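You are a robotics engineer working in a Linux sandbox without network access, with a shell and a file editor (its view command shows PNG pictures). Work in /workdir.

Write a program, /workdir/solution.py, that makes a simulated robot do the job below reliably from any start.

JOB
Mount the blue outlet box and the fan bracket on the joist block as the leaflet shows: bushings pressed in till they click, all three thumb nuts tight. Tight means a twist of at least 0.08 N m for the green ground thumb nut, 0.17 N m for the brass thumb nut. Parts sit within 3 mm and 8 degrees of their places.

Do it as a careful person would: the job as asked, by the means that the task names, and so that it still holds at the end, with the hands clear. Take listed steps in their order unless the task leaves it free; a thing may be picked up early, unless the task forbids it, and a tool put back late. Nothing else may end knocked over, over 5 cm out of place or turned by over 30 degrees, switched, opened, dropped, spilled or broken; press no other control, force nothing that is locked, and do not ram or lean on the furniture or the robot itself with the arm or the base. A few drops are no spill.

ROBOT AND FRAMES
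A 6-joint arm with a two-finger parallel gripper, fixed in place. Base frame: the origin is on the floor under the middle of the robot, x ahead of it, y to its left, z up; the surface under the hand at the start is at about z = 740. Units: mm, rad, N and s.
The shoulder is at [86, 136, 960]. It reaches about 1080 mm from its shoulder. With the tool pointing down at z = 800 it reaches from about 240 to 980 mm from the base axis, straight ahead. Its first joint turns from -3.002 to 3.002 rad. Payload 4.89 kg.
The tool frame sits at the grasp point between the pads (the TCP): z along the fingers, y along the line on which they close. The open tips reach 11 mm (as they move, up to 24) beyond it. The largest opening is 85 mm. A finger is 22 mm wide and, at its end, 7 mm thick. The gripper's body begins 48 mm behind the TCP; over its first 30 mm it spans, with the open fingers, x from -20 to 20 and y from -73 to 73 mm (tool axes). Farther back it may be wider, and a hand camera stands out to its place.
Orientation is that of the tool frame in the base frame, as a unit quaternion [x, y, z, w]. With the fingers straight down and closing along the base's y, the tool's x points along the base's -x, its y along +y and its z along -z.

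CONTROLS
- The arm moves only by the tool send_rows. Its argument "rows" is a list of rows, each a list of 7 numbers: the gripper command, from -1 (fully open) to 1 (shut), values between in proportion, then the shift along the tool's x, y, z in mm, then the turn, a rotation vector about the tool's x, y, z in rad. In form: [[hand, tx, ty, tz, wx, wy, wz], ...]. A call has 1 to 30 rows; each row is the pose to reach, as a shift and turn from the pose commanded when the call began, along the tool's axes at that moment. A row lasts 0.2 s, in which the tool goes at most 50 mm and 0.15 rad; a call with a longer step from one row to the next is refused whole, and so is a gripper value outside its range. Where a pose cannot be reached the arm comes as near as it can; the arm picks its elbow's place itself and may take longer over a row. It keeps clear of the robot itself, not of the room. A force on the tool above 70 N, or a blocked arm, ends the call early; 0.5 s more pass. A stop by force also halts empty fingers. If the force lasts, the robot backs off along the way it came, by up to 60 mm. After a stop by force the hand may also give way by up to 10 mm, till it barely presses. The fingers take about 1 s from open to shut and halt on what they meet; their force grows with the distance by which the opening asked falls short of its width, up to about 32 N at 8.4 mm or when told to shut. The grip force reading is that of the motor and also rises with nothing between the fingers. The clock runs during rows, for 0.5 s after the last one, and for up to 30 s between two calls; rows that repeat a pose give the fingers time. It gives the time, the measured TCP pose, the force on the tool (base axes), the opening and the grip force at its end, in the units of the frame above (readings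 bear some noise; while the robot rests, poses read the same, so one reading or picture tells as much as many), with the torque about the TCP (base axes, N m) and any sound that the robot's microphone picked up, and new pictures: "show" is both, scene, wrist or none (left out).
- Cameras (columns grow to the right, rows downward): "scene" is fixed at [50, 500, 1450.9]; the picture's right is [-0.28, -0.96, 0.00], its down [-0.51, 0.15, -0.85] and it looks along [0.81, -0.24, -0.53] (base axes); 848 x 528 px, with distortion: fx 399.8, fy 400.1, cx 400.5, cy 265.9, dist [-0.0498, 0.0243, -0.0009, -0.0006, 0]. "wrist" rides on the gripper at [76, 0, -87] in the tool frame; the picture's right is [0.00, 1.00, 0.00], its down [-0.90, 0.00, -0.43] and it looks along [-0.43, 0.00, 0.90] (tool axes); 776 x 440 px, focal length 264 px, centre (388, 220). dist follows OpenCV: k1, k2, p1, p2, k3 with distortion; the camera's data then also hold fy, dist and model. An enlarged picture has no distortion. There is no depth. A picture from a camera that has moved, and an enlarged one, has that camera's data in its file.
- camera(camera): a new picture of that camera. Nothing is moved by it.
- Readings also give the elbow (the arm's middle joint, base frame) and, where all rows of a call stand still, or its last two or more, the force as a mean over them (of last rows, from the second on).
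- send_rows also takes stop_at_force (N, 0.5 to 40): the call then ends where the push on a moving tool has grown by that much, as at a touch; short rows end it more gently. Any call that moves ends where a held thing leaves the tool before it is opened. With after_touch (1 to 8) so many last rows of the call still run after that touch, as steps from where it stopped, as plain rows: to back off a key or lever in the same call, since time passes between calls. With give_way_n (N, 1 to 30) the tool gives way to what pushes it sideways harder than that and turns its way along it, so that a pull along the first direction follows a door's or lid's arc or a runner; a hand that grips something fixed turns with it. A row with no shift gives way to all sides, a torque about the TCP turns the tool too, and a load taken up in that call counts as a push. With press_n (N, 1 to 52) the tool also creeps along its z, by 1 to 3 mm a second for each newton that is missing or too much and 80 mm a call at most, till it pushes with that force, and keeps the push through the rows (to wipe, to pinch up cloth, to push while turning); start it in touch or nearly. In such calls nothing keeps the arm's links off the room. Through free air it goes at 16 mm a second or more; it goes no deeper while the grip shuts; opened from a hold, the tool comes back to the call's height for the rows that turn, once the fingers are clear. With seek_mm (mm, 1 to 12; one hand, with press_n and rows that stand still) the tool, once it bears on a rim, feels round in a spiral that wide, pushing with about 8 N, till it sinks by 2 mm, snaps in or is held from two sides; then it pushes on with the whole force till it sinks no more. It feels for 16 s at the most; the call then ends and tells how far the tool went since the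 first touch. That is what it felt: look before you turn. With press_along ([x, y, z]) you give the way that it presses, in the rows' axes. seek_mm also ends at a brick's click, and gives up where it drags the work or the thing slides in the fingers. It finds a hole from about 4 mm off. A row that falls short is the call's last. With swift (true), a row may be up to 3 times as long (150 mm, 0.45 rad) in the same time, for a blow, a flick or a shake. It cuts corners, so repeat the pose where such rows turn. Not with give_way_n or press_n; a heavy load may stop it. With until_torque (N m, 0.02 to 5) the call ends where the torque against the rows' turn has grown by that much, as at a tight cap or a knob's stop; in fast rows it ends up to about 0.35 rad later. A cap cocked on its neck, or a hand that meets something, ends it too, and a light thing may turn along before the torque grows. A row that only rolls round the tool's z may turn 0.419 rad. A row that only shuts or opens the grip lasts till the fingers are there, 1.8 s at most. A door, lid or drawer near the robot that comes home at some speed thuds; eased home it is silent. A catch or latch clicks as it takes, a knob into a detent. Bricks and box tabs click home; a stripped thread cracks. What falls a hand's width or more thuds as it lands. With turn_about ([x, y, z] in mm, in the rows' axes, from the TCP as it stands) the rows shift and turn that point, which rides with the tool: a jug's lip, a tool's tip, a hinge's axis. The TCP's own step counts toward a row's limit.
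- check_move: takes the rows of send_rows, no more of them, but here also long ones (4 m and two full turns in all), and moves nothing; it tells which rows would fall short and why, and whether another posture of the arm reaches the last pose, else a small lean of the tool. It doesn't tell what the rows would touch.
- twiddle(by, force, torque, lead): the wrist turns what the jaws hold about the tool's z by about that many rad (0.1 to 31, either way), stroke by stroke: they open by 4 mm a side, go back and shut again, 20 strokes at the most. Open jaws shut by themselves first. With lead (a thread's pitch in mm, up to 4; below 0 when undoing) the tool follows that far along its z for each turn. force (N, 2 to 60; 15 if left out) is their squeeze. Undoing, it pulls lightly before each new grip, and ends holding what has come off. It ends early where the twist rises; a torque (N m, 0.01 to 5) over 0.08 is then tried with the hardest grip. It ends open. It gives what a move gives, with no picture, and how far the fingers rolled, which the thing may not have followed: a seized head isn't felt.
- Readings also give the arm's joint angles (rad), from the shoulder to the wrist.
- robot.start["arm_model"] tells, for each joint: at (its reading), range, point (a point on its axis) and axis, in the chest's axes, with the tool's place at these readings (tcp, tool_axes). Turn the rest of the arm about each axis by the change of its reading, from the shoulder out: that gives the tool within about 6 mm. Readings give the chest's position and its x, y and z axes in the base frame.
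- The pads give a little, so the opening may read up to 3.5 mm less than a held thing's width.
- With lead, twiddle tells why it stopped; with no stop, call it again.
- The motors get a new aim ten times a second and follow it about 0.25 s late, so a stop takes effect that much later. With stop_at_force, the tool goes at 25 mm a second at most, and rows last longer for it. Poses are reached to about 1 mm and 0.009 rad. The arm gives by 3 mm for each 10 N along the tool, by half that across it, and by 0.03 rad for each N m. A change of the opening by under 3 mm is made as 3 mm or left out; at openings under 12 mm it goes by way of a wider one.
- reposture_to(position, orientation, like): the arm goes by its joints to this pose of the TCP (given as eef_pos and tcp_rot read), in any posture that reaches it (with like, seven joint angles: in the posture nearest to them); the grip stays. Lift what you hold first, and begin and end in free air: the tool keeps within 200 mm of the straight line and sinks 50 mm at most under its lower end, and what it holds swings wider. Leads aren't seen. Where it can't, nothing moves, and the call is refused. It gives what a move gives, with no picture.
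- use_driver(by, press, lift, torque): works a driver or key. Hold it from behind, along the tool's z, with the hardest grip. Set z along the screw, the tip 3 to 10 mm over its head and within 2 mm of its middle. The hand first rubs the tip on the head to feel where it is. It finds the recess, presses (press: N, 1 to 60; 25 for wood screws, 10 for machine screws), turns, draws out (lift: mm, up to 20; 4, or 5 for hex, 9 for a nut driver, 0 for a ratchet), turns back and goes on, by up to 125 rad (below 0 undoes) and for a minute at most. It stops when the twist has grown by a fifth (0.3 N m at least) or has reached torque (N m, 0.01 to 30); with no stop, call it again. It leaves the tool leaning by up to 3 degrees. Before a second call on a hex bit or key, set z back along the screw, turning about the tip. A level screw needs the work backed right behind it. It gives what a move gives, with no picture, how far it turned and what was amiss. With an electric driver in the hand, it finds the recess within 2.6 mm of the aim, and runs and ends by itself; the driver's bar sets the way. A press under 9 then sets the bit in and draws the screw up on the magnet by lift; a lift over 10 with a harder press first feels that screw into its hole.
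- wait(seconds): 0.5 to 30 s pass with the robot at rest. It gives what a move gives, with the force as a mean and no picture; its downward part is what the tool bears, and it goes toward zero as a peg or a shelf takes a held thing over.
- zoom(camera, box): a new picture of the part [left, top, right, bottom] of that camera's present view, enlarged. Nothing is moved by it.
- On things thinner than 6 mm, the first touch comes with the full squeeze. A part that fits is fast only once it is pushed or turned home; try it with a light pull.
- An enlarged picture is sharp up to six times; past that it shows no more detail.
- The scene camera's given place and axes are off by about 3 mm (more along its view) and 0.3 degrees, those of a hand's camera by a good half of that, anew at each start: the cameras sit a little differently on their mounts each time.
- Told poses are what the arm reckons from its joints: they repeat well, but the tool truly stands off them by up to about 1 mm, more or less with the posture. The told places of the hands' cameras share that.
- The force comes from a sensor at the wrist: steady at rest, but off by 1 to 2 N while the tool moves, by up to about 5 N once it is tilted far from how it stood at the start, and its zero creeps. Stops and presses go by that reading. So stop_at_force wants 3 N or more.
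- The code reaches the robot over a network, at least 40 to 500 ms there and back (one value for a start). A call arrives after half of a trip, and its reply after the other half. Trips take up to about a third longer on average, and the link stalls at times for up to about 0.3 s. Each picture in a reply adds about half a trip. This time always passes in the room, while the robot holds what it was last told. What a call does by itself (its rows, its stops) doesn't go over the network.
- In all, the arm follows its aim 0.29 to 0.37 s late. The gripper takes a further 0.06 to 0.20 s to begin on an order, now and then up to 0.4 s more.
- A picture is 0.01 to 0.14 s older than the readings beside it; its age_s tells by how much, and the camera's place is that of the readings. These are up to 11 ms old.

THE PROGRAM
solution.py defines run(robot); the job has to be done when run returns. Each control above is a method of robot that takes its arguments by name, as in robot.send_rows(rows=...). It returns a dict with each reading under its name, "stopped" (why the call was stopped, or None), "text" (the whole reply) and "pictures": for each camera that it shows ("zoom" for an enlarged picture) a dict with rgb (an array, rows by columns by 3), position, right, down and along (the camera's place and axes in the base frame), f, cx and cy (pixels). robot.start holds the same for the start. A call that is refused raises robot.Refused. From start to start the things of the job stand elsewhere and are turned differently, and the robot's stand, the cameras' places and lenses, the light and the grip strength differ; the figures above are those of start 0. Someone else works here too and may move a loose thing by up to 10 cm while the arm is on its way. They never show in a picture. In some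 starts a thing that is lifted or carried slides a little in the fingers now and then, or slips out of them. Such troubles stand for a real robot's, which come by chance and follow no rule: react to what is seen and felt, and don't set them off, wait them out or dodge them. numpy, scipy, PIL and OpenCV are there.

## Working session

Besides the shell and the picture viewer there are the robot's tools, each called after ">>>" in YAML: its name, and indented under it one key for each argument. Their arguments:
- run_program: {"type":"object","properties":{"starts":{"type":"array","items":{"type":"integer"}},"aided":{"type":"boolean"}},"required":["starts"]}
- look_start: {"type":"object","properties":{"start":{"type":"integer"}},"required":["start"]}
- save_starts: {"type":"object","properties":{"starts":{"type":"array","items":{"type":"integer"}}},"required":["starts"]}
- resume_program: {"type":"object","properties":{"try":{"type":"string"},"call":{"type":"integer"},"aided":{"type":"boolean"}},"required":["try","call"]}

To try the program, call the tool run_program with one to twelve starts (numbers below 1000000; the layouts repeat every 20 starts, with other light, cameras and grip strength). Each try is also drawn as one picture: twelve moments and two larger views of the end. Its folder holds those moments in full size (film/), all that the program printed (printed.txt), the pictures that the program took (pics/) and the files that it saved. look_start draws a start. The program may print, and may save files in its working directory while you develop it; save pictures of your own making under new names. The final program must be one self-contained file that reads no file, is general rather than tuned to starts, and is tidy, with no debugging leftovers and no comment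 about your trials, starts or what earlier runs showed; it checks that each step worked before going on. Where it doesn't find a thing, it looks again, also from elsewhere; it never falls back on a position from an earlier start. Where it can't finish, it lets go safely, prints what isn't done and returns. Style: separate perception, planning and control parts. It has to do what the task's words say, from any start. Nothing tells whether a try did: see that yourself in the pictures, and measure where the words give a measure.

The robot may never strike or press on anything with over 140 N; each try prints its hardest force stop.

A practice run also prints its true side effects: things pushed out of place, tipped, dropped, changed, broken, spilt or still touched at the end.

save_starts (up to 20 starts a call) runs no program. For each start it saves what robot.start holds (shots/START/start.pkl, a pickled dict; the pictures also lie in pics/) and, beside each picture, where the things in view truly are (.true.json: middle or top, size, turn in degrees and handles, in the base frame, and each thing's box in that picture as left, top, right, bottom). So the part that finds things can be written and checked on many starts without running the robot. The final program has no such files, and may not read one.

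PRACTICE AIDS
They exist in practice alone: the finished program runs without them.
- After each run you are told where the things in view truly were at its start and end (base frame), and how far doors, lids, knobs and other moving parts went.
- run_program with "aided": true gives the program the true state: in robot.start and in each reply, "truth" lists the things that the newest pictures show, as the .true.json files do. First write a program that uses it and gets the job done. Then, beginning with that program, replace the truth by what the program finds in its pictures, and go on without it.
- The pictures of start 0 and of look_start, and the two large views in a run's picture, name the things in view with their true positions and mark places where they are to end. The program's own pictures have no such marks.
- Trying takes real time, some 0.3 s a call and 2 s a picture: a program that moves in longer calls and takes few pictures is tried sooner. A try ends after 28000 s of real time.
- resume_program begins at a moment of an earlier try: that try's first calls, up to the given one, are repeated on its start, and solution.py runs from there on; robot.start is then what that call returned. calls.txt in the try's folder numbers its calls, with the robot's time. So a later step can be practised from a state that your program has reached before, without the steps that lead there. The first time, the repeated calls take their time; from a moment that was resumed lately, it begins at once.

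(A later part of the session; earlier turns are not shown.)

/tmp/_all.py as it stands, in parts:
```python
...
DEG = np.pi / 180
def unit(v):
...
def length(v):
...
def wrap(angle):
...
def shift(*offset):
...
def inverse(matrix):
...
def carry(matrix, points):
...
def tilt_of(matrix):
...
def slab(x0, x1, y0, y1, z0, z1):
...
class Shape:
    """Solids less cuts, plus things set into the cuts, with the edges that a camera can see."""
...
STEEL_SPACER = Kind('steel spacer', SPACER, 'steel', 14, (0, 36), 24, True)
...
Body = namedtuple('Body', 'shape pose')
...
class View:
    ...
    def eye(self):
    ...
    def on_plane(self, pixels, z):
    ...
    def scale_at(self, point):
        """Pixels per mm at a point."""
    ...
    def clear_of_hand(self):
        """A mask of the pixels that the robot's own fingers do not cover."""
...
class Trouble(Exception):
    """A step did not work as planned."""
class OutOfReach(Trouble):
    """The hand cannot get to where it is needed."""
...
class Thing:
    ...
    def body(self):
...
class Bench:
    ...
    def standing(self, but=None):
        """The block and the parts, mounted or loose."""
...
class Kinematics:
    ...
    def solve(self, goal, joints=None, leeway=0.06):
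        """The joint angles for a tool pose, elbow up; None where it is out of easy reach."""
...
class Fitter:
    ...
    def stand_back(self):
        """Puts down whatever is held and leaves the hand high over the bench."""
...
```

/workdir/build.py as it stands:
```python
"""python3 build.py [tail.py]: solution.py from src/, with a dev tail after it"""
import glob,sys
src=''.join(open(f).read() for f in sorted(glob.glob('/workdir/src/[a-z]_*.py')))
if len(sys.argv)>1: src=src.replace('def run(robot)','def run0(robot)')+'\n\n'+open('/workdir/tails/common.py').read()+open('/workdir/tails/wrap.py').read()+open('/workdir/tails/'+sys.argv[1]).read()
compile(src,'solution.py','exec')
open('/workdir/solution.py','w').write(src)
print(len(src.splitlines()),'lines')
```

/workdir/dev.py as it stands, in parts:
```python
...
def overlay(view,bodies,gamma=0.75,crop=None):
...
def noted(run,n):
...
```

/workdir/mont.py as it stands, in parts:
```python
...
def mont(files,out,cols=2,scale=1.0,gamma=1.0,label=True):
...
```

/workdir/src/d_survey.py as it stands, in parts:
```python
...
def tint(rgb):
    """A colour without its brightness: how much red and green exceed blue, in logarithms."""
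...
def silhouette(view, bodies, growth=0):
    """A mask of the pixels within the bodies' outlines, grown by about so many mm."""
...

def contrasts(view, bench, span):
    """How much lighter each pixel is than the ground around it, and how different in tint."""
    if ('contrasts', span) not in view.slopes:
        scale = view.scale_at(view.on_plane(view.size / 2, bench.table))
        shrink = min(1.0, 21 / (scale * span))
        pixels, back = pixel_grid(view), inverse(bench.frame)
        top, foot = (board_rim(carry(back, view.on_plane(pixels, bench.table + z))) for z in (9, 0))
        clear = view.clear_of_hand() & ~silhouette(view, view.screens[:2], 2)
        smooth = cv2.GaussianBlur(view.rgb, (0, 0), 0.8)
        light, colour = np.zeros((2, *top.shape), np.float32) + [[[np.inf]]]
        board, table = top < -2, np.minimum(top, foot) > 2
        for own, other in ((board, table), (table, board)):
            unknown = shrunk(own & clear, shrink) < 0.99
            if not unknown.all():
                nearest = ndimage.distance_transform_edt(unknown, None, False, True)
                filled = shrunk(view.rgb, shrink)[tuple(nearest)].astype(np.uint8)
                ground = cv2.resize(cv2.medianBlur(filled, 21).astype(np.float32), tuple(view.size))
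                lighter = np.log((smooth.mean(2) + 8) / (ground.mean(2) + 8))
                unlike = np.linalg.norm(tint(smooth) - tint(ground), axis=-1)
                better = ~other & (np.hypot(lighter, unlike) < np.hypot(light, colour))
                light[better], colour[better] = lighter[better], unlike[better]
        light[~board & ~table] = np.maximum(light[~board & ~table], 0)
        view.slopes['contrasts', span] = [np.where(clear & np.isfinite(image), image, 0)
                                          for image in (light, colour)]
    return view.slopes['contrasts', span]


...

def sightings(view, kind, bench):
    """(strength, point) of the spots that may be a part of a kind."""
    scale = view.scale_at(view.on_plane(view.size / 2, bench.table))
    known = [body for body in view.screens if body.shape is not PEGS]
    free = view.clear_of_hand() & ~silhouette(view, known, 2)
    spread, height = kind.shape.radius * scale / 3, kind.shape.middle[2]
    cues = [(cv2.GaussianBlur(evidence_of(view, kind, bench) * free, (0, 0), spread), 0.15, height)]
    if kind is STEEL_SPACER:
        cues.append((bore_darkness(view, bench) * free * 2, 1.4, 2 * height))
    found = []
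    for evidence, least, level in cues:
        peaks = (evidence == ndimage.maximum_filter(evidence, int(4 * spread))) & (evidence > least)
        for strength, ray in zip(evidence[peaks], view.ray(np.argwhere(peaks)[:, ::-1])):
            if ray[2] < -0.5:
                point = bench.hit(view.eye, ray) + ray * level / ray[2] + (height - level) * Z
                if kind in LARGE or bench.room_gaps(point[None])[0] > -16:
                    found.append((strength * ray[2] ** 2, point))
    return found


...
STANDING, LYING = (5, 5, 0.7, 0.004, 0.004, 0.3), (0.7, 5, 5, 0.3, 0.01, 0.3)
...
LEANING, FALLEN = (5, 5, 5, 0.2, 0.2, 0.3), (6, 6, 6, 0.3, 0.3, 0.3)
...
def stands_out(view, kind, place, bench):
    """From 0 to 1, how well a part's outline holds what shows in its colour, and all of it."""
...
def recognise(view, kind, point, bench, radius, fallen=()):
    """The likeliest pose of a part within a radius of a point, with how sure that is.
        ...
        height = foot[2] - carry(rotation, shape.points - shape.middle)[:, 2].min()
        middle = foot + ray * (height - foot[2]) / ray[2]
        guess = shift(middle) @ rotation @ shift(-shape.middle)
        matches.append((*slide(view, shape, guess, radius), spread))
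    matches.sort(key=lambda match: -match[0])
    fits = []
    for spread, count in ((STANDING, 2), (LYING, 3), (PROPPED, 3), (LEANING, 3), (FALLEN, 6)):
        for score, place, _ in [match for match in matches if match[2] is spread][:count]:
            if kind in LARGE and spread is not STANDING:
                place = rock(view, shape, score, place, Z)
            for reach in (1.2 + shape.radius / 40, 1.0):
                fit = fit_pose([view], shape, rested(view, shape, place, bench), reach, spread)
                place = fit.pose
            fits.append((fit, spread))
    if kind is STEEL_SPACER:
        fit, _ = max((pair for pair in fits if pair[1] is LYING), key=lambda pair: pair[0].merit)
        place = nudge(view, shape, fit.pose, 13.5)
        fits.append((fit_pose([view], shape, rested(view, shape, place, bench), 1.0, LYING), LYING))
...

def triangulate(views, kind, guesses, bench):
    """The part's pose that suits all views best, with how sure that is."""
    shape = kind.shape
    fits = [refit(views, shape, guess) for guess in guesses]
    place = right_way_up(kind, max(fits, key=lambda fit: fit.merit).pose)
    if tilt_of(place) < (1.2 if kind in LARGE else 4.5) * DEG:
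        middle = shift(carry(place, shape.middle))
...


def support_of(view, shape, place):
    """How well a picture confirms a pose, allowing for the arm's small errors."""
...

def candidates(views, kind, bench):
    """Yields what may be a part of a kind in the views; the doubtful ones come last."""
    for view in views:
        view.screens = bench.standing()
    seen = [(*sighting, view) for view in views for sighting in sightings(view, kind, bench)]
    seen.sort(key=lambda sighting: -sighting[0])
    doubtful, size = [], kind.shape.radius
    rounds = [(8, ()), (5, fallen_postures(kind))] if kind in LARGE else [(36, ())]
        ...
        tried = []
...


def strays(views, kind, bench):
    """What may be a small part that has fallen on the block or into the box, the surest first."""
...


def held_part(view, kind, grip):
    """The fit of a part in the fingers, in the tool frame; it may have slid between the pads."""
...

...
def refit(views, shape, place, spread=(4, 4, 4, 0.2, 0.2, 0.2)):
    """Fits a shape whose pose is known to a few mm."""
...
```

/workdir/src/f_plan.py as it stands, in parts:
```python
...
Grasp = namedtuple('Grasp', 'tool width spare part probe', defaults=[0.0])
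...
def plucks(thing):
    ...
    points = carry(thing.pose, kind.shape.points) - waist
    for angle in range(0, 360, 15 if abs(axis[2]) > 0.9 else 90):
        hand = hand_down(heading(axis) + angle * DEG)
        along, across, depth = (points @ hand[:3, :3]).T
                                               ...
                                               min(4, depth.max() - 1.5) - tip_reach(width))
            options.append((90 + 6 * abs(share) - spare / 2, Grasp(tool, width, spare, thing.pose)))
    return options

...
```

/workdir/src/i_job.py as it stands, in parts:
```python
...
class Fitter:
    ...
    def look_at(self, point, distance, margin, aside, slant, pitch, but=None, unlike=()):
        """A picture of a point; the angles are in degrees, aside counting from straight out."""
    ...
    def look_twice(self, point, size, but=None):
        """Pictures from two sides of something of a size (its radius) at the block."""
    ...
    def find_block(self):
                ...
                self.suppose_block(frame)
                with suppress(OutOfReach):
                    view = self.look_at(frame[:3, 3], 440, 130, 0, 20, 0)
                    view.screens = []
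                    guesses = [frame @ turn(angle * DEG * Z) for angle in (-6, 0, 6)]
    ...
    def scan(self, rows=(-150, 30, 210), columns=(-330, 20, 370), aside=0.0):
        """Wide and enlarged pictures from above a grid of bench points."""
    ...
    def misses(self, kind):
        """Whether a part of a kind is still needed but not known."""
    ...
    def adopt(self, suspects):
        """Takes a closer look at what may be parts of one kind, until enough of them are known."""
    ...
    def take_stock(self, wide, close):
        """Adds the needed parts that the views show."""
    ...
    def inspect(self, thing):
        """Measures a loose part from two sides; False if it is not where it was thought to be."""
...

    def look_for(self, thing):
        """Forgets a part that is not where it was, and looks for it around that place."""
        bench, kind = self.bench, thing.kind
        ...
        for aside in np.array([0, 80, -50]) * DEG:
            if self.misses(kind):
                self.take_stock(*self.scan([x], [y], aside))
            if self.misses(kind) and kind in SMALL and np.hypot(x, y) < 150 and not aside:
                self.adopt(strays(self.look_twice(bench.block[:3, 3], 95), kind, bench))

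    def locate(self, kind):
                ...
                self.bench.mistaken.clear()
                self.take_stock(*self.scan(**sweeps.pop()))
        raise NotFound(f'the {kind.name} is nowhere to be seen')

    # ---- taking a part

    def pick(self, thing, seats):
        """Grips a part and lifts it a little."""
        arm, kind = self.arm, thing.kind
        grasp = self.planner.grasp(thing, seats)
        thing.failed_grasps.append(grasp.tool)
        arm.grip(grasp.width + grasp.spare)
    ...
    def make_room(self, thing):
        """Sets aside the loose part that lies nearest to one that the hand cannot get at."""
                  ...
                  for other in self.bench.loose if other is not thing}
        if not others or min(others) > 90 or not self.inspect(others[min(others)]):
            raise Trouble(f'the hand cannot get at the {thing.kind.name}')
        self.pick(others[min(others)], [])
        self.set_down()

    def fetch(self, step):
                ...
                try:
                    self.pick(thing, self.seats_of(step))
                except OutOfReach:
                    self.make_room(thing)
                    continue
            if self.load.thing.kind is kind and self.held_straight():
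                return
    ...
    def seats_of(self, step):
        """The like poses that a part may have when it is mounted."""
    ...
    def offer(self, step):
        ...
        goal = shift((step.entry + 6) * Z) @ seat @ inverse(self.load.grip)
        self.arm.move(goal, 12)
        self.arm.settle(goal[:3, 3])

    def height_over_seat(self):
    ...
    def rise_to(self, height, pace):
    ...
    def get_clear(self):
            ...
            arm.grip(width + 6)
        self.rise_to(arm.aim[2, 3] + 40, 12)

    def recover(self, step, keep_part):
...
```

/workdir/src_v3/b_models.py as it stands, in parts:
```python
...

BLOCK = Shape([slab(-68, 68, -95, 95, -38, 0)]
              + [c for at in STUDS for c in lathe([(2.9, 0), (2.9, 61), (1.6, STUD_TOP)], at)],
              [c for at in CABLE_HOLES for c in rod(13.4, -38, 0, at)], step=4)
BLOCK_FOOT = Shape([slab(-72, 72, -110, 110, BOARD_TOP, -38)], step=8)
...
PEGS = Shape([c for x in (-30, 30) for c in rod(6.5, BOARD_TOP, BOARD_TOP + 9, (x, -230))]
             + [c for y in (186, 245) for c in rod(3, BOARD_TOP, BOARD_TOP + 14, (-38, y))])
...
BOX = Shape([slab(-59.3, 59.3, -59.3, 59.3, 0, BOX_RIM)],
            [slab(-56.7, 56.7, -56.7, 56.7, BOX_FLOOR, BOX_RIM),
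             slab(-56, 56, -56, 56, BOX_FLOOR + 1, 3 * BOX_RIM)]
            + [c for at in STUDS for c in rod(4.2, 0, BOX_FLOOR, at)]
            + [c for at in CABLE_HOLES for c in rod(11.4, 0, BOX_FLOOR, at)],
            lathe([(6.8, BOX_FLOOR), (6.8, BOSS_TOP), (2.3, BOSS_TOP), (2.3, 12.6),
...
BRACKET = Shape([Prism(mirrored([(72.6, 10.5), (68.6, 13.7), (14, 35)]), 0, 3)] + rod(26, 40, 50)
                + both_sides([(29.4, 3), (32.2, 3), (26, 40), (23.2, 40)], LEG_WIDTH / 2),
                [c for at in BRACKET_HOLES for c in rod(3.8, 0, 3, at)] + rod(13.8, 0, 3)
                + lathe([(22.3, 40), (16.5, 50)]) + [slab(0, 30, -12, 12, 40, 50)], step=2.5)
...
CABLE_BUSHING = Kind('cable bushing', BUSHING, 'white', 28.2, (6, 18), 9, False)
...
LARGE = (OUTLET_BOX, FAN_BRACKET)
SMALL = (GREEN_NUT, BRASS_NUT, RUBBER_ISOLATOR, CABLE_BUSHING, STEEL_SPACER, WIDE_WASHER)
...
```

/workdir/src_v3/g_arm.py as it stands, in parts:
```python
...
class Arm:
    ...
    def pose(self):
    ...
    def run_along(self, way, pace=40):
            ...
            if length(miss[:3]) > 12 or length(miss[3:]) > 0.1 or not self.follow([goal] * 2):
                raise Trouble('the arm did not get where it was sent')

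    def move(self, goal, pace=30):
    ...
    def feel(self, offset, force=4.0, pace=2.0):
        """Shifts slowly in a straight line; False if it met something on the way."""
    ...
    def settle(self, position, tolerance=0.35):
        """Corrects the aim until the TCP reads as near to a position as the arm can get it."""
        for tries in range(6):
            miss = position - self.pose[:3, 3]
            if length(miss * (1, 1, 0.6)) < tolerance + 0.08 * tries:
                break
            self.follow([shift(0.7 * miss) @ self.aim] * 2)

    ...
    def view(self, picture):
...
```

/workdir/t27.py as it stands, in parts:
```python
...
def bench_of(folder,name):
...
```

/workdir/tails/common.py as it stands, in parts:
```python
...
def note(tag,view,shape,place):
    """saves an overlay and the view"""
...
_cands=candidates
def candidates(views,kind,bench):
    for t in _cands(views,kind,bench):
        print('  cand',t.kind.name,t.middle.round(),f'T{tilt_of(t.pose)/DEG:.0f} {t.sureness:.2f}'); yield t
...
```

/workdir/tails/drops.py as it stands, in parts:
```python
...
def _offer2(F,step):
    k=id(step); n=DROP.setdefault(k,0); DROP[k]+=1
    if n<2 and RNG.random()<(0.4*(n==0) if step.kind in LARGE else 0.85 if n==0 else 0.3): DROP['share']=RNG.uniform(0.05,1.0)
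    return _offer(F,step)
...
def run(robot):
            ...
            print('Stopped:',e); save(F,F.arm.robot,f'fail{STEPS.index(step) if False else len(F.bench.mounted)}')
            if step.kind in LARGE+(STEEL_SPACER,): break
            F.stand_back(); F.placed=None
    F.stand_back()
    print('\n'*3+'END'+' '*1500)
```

```bash
cd /workdir && python3 - <<'E'
def sub(f,a,b,n=1):
    f='src/'+f; s=open(f).read(); assert s.count(a)==n,(f,a,s.count(a)); open(f,'w').write(s.replace(a,b))
sub('b_models.py','''BLOCK = Shape([slab(-68, 68, -95, 95, -38, 0)]
''','''WOOD = Shape([slab(-68, 68, -95, 95, -38, 0)], step=8)
BLOCK = Shape(WOOD.solids
''')
f='d_survey.py'
sub(f,'''def contrasts(view, bench, span):
    """How much lighter each pixel is than the ground around it, and how different in tint."""
''','''def block_silhouette(view, bench, growth):
    """A mask of the pixels within the outlines of the block's wood and of the box on it."""
    boxes = [thing.body for thing in bench.mounted[:1]]
    return silhouette(view, [Body(WOOD, bench.block)] + boxes, growth)


def contrasts(view, bench, span):
    """How much lighter each pixel is than the ground around it, and how different in tint.

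    Whatever has no colour stands out fully from the block and the box.
    """
''')
sub(f,'''        clear = view.clear_of_hand() & ~silhouette(view, view.screens[:2], 2)
''','''        clear = view.clear_of_hand() & ~(block_silhouette(view, bench, 2)
                                         | silhouette(view, [Body(BLOCK_FOOT, bench.block)], 2))
''')
sub(f,'''        view.slopes['contrasts', span] = [np.where(clear & np.isfinite(image), image, 0)
                                          for image in (light, colour)]
''','''        light, colour = (np.where(clear & np.isfinite(image), image, 0) for image in (light, colour))
        view.slopes['contrasts', span] = light, colour + block_silhouette(view, bench, -1)
''')
sub(f,'''def sightings(view, kind, bench):
    """(strength, point) of the spots that may be a part of a kind."""
    scale = view.scale_at(view.on_plane(view.size / 2, bench.table))
    known = [body for body in view.screens if body.shape is not PEGS]
    free = view.clear_of_hand() & ~silhouette(view, known, 2)
''','''def sightings(view, kind, bench, at_block):
    """(strength, point) of the spots that may be a part of a kind, beside or at the block."""
    scale = view.scale_at(view.on_plane(view.size / 2, bench.table))
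    ignored = (PEGS, BLOCK, BLOCK_FOOT, BOX, BRACKET) if at_block else (PEGS,)
    known = [body for body in view.screens if body.shape not in ignored]
    free = view.clear_of_hand() & ~silhouette(view, known, 2)
''')
sub(f,'''def candidates(views, kind, bench):''','''def candidates(views, kind, bench, at_block=False):''')
sub(f,'''    seen = [(*sighting, view) for view in views for sighting in sightings(view, kind, bench)]
''','''    seen = [(*sighting, view) for view in views
            for sighting in sightings(view, kind, bench, at_block)]
''')
s=open('src/'+f).read(); a=s.index('def strays('); b=s.index('def held_part('); open('src/'+f,'w').write(s[:a]+s[b:])
sub(f,'''            if kind in LARGE and spread is not STANDING:
''','''            if spread in (LEANING, FALLEN):
''')
sub(f,'''def triangulate(views, kind, guesses, bench):
    """The part's pose that suits all views best, with how sure that is."""
    shape = kind.shape
    fits = [refit(views, shape, guess) for guess in guesses]
''','''def crossing(views, points):
    """The point nearest to the lines of sight from each view to its own point."""
    rays = [unit(point - view.eye) for view, point in zip(views, points)]
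    across = [np.eye(3) - np.outer(ray, ray) + 1e-4 * np.eye(3) for ray in rays]
    return np.linalg.solve(sum(across), sum(a @ point for a, point in zip(across, points)))


def triangulate(views, kind, guesses, bench):
    """The part's pose that suits all views best, from a guess for each, with how sure that is."""
    shape = kind.shape
    middles = [carry(guess, shape.middle) for guess in guesses]
    met = [shift(crossing(views, middles) - middle) @ guess
           for guess, middle in zip(guesses, middles)]
    fits = [refit(views, shape, guess) for guess in guesses + met]
''')
f='i_job.py'
sub(f,'''            if self.misses(kind):
                self.take_stock(*self.scan([x], [y], aside))
            if self.misses(kind) and kind in SMALL and np.hypot(x, y) < 150 and not aside:
                self.adopt(strays(self.look_twice(bench.block[:3, 3], 95), kind, bench))
''','''            if self.misses(kind):
                self.take_stock(*self.scan([x], [y], aside))
            if self.misses(kind) and np.hypot(x, y) < 220 and not aside:
                self.look_at_block_for(kind)
''')
sub(f,'''    def look_for(self, thing):
''','''    def look_at_block_for(self, kind):
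        """Looks from all round for a part that has fallen on the block, into the box or by it."""
        views = []
        for aside, slant in ((0, 0), (-50, 24), (50, 24), (0, -20)):
            with suppress(OutOfReach):
                views.append(self.look_at(self.bench.block[:3, 3], 270, 115, aside, slant,
                                          slant - 14, unlike=views))
        self.adopt(candidates(views, kind, self.bench, at_block=True))

    def look_for(self, thing):
''')
sub(f,'''                self.take_stock(*self.scan(**sweeps.pop()))
''','''                self.take_stock(*self.scan(**sweeps.pop()))
                if self.misses(kind):
                    self.look_at_block_for(kind)
''')
sub(f,'''    def pick(self, thing, seats):
        """Grips a part and lifts it a little."""
        arm, kind = self.arm, thing.kind
        grasp = self.planner.grasp(thing, seats)
''','''    def pick(self, thing, grasp):
        """Grips a part and lifts it a little."""
        arm, kind = self.arm, thing.kind
''')
sub(f,'''        if not others or min(others) > 90 or not self.inspect(others[min(others)]):
            raise Trouble(f'the hand cannot get at the {thing.kind.name}')
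        self.pick(others[min(others)], [])
''','''        nearest = others[min(others)] if others and min(others) < 90 else None
        if not nearest or not self.inspect(nearest):
            raise Trouble(f'the hand cannot get at the {thing.kind.name}')
        self.pick(nearest, self.planner.grasp(nearest, []))
''')
sub(f,'''                    self.pick(thing, self.seats_of(step))
                except OutOfReach:
                    self.make_room(thing)
                    continue
''','''                    grasp = self.planner.grasp(thing, self.seats_of(step))
                except OutOfReach:
                    self.make_room(thing)
                    continue
                self.pick(thing, grasp)
''')
sub(f,'''        self.arm.move(goal, 12)
        self.arm.settle(goal[:3, 3])
''','''        self.arm.move(shift((self.arm.aim - goal)[2, 3] * Z) @ goal, 12)
        if not self.arm.feel((goal - self.arm.aim)[:3, 3], 6, 4):
            raise Trouble(f'something is in the way of the {kind.name}')
        self.arm.settle(goal[:3, 3])
''')
sub(f,'''        self.rise_to(arm.aim[2, 3] + 40, 12)
''','''        with suppress(OutOfReach):
            self.rise_to(arm.aim[2, 3] + 40, 12)
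''')
f='g_arm.py'
sub(f,'''                raise Trouble('the arm did not get where it was sent')''','''                raise OutOfReach('the arm did not get where it was sent')''')
sub(f,'''        for tries in range(6):
            miss = position - self.pose[:3, 3]
            if length(miss * (1, 1, 0.6)) < tolerance + 0.08 * tries:
                break
''','''        idle = self.force
        for tries in range(6):
            miss = position - self.pose[:3, 3]
            if length(miss * (1, 1, 0.6)) < tolerance + 0.08 * tries or length(self.force - idle) > 6:
                break
''')
s=open('tails/wrap.py').read()
s=s.replace("def candidates(views,kind,bench):\n    for t in _cands(views,kind,bench):","def candidates(views,kind,bench,at_block=False):\n    if at_block: print('  at block',[note('atblock',v,BLOCK,bench.block) for v in views])\n    for t in _cands(views,kind,bench,at_block):")
open('tails/wrap.py','w').write(s)
E
grep -n "def noted" -A8 dev.py | cut -c1-200
cat > t32.py <<'E'
exec(open('/workdir/t27.py').read().split("if __name__")[0])
ims=[]
for run,state,kind,ns,ins in (('040_start134','step1',CABLE_BUSHING,(96,97),[(90,91),(92,93)]),('040_start135','step2',CABLE_BUSHING,(112,113),[(110,111),(114,115)]),('040_start136','fail1',CABLE_BUSHING,(88,89),[(86,87),(90,91)]),('040_start138','step1',CABLE_BUSHING,(85,86),[(83,84)])):
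    B,P=bench_of(run,state); vs=[noted(run,n)[0] for n in ns]; t0=time.time()
    c=list(candidates(vs,kind,B,True)); print(run,[(t.middle.round(),round(tilt_of(t.pose)/DEG),round(t.sureness,2)) for t in c],f'{time.time()-t0:.0f}s')
    if not c: continue
    for pair in ins:
        w=[noted(run,n)[0] for n in pair]; t0=time.time()
        for v in w: v.screens=B.standing()
        g=[recognise(v,kind,c[0].middle,B,16) for v in w]; t=triangulate(w,kind,[x.pose for x in g],B)
        print('   ',[(round(tilt_of(x.pose)/DEG),round(x.sureness,2)) for x in g],t.middle,round(tilt_of(t.pose)/DEG),f'{t.sureness:.2f}',[f'{support_of(v,kind.shape,t.pose):.2f}/{stands_out(v,kind,t.pose,B):.2f}' for v in w],f'{time.time()-t0:.0f}s')
    cv2.imwrite(f'/tmp/o{run}.jpg',overlay(w[0],[t.body])); ims.append(f'/tmp/o{run}.jpg')
mont(ims,'/tmp/m.png',2,0.7)
E
python3 build.py; python3 t32.py
```

```text
74:def noted(run,n):
75-    d=pickle.load(open(glob.glob(f'/workdir/runs/{run}*/notes/{n:03d}_*.pkl')[0],'rb')); v=unpack(d)
76-    v.screens=[(globals()[s],P) for s,P in d['screens']]; return v,globals()[d['shape']],d['place']
2259 lines
040_start134 [(array([ 609., -158.,  804.]), 0, 0.79), (array([736., -16., 754.]), 90, 0.44), (array([ 635., -167.,  762.]), 60, 0.38), (array([ 464., -258.,  763.]), 90, 0.33), (array([ 464., -258.,  763.]), 90, 0.33), (array([ 609., -158.,  804.]), 0, 0.29)] 51s
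    [(0, 0.75), (0, 0.75)] [ 609.39 -158.11  802.92] 0 0.72 ['0.77/0.98', '0.72/1.00'] 6s
    [(0, 0.85), (0, 0.8)] [ 609.34 -158.18  803.13] 0 0.79 ['0.86/0.98', '0.80/1.00'] 5s
040_start135 [(array([525., -98., 815.]), 45, 0.65), (array([515., -96., 823.]), 90, 0.45), (array([522., -83., 837.]), 81, 0.45), (array([526., -94., 817.]), 45, 0.4), (array([ 465., -159.,  764.]), 97, 0.37), (array([ 465., -159.,  764.]), 97, 0.35), (array([ 468., -151.,  767.]), 90, 0.29)] 49s
    [(45, 0.47), (49, 0.76)] [527.39 -95.55 809.86] 45 0.58 ['0.62/0.86', '0.63/1.00'] 5s
    [(45, 0.47), (49, 0.73)] [527.53 -95.76 810.01] 45 0.56 ['0.61/0.85', '0.64/1.00'] 6s
040_start136 [(array([ 574., -214.,  807.]), 39, 0.82), (array([ 574., -215.,  806.]), 40, 0.68), (array([ 464., -259.,  763.]), 90, 0.3), (array([ 462., -204.,  765.]), 99, 0.27)] 51s
    [(40, 0.68), (41, 0.67)] [ 575.1  -214.4   804.73] 41 0.59 ['0.70/1.00', '0.59/1.00'] 6s
    [(42, 0.72), (41, 0.66)] [ 574.61 -214.56  805.2 ] 41 0.64 ['0.69/1.00', '0.64/1.00'] 6s
040_start138 [(array([ 639., -282.,  807.]), 180, 0.72), (array([ 640., -282.,  807.]), 180, 0.72), (array([ 697., -521.,  763.]), 60, 0.45), (array([ 515., -308.,  764.]), 81, 0.42), (array([ 515., -308.,  764.]), 81, 0.42), (array([ 533., -257.,  829.]), 75, 0.36), (array([ 532., -261.,  830.]), 78, 0.35), (array([ 515., -271.,  764.]), 98, 0.29)] 55s
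    [(180, 0.7), (180, 0.63)] [ 639.24 -281.72  807.41] 180 0.65 ['0.69/0.99', '0.71/0.89'] 6s
```

```bash
cd /workdir && python3 - <<'E'
def sub(f,a,b,n=1):
    f='src/'+f; s=open(f).read(); assert s.count(a)==n,(f,a,s.count(a)); open(f,'w').write(s.replace(a,b))
sub('d_survey.py','''    ignored = (PEGS, BLOCK, BLOCK_FOOT, BOX, BRACKET) if at_block else (PEGS,)
''','''    built = [thing.kind.shape for thing in bench.mounted if thing.kind in LARGE]
    ignored = [PEGS] + ([BLOCK, BLOCK_FOOT] + built) * at_block
''')
s=open('t32.py').read()
s=s.replace("    cv2.imwrite(f'/tmp/o{run}","""    B.loose=[x for x in B.loose if x.kind is not kind]+[t]; t0=time.time()
    try: g=P.grasp(t,[]); print('    grasp lean',tilt_of(-inverse(g.part)@g.tool)/DEG,'tilt',tilt_of(-g.tool)/DEG,g.width,g.spare,time.time()-t0)
    except Trouble as e: print('   ',e,time.time()-t0)
    cv2.imwrite(f'/tmp/o{run}""").replace("for pair in ins:","for pair in ins[:1]:")
open('t32.py','w').write(s)
E
python3 t32.py | cut -c1-130
```

```text
040_start134 [(array([ 609., -158.,  804.]), 0, 0.79), (array([736., -16., 754.]), 90, 0.44), (array([ 635., -167.,  762.]), 60, 0
    [(0, 0.75), (0, 0.75)] [ 609.39 -158.11  802.92] 0 0.72 ['0.77/0.98', '0.72/1.00'] 6s
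    grasp lean 0.0 tilt 6.037091348628668e-06 28.2 12 0.40397000312805176
040_start135 [(array([525., -98., 815.]), 45, 0.65), (array([515., -96., 823.]), 90, 0.45), (array([522., -83., 837.]), 81, 0.45),
    [(45, 0.47), (49, 0.76)] [527.39 -95.55 809.86] 45 0.58 ['0.62/0.86', '0.63/1.00'] 9s
    the hand cannot get at the cable bushing 1.8174645900726318
040_start136 [(array([ 574., -214.,  807.]), 39, 0.82), (array([ 574., -215.,  806.]), 40, 0.68), (array([ 464., -259.,  763.]), 9
    [(40, 0.68), (41, 0.67)] [ 575.1  -214.4   804.73] 41 0.59 ['0.70/1.00', '0.59/1.00'] 6s
    grasp lean 41.06184960761429 tilt 0.0 28.172469021374944 5 1.831218957901001
040_start138 [(array([ 639., -282.,  807.]), 180, 0.72), (array([ 640., -282.,  807.]), 180, 0.72), (array([ 515., -308.,  764.]),
    [(180, 0.7), (180, 0.63)] [ 639.24 -281.72  807.41] 180 0.65 ['0.69/0.99', '0.71/0.89'] 7s
    grasp lean 179.58408537018977 tilt 0.0 28.14949590290368 10 5.041628360748291
```

```bash
cd /workdir && python3 - <<'E'
def sub(f,a,b,n=1):
    f='src/'+f; s=open(f).read(); assert s.count(a)==n,(f,a,s.count(a)); open(f,'w').write(s.replace(a,b))
sub('f_plan.py','''    for angle in range(0, 360, 15 if abs(axis[2]) > 0.9 else 90):
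''','''    for angle in range(0, 360, 15):
        askew = 12 * (abs(axis[2]) < 0.9 and angle % 90 > 0)
''')
sub('f_plan.py','''            options.append((90 + 6 * abs(share) - spare / 2, Grasp(tool, width, spare, thing.pose)))
''','''            options.append((90 + askew + 6 * abs(share) - spare / 2,
                            Grasp(tool, width, spare, thing.pose)))
''')
s=open('tails/drops.py').read()
s=s.replace("(0.4*(n==0) if step.kind in LARGE else 0.85 if n==0 else 0.3)","(0.3*(n==0) if step.kind in LARGE else 0.7 if n==0 else 0.15)").replace("RNG.uniform(0.05,1.0)","RNG.uniform(0.05,0.85)")
s=s.replace("""            if step.kind in LARGE+(STEEL_SPACER,): break
            F.stand_back(); F.placed=None
""","            break\n").replace("' '*1500","'.'*1500")
s=s.replace("print('\\n'*3+'END'+'.'*1500)","print('END'+' \\n'*700+'.')")
open('tails/drops.py','w').write(s)
E
tail -12 tails/drops.py | cut -c1-150; python3 t32.py | grep -i "grasp\|cannot"; python3 build.py drops.py;  awk 'length>100 {print FILENAME":"FNR": "$0}' src/*.py
```

```text
Fitter.offer=_offer2
def run(robot):
    global RNG
    RNG=np.random.default_rng(int(abs(np.asarray(robot.start['pictures']['wrist']['rgb'],float).sum())))
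    F=Fitter(Spy(robot)); F.get_ready()
    for step in STEPS:
        try: F.carry_out(step)
        except MISHAPS as e:
            print('Stopped:',e); save(F,F.arm.robot,f'fail{STEPS.index(step) if False else len(F.bench.mounted)}')
            break
    F.stand_back()
    print('END'+' \n'*700+'.')
    grasp lean 0.0 tilt 6.037091348628668e-06 28.2 12 0.47474169731140137
    grasp lean 44.708452409131695 tilt 0.0 30.610655285107413 5 3.1610796451568604
    grasp lean 41.06184960761429 tilt 0.0 28.172469021374944 5 2.6620638370513916
    grasp lean 179.58408537018977 tilt 0.0 28.14949590290368 10 4.34224271774292
2409 lines
src/d_survey.py:175:         light, colour = (np.where(clear & np.isfinite(image), image, 0) for image in (light, colour))
src/g_arm.py:92:             if length(miss * (1, 1, 0.6)) < tolerance + 0.08 * tries or length(self.force - idle) > 6:
```

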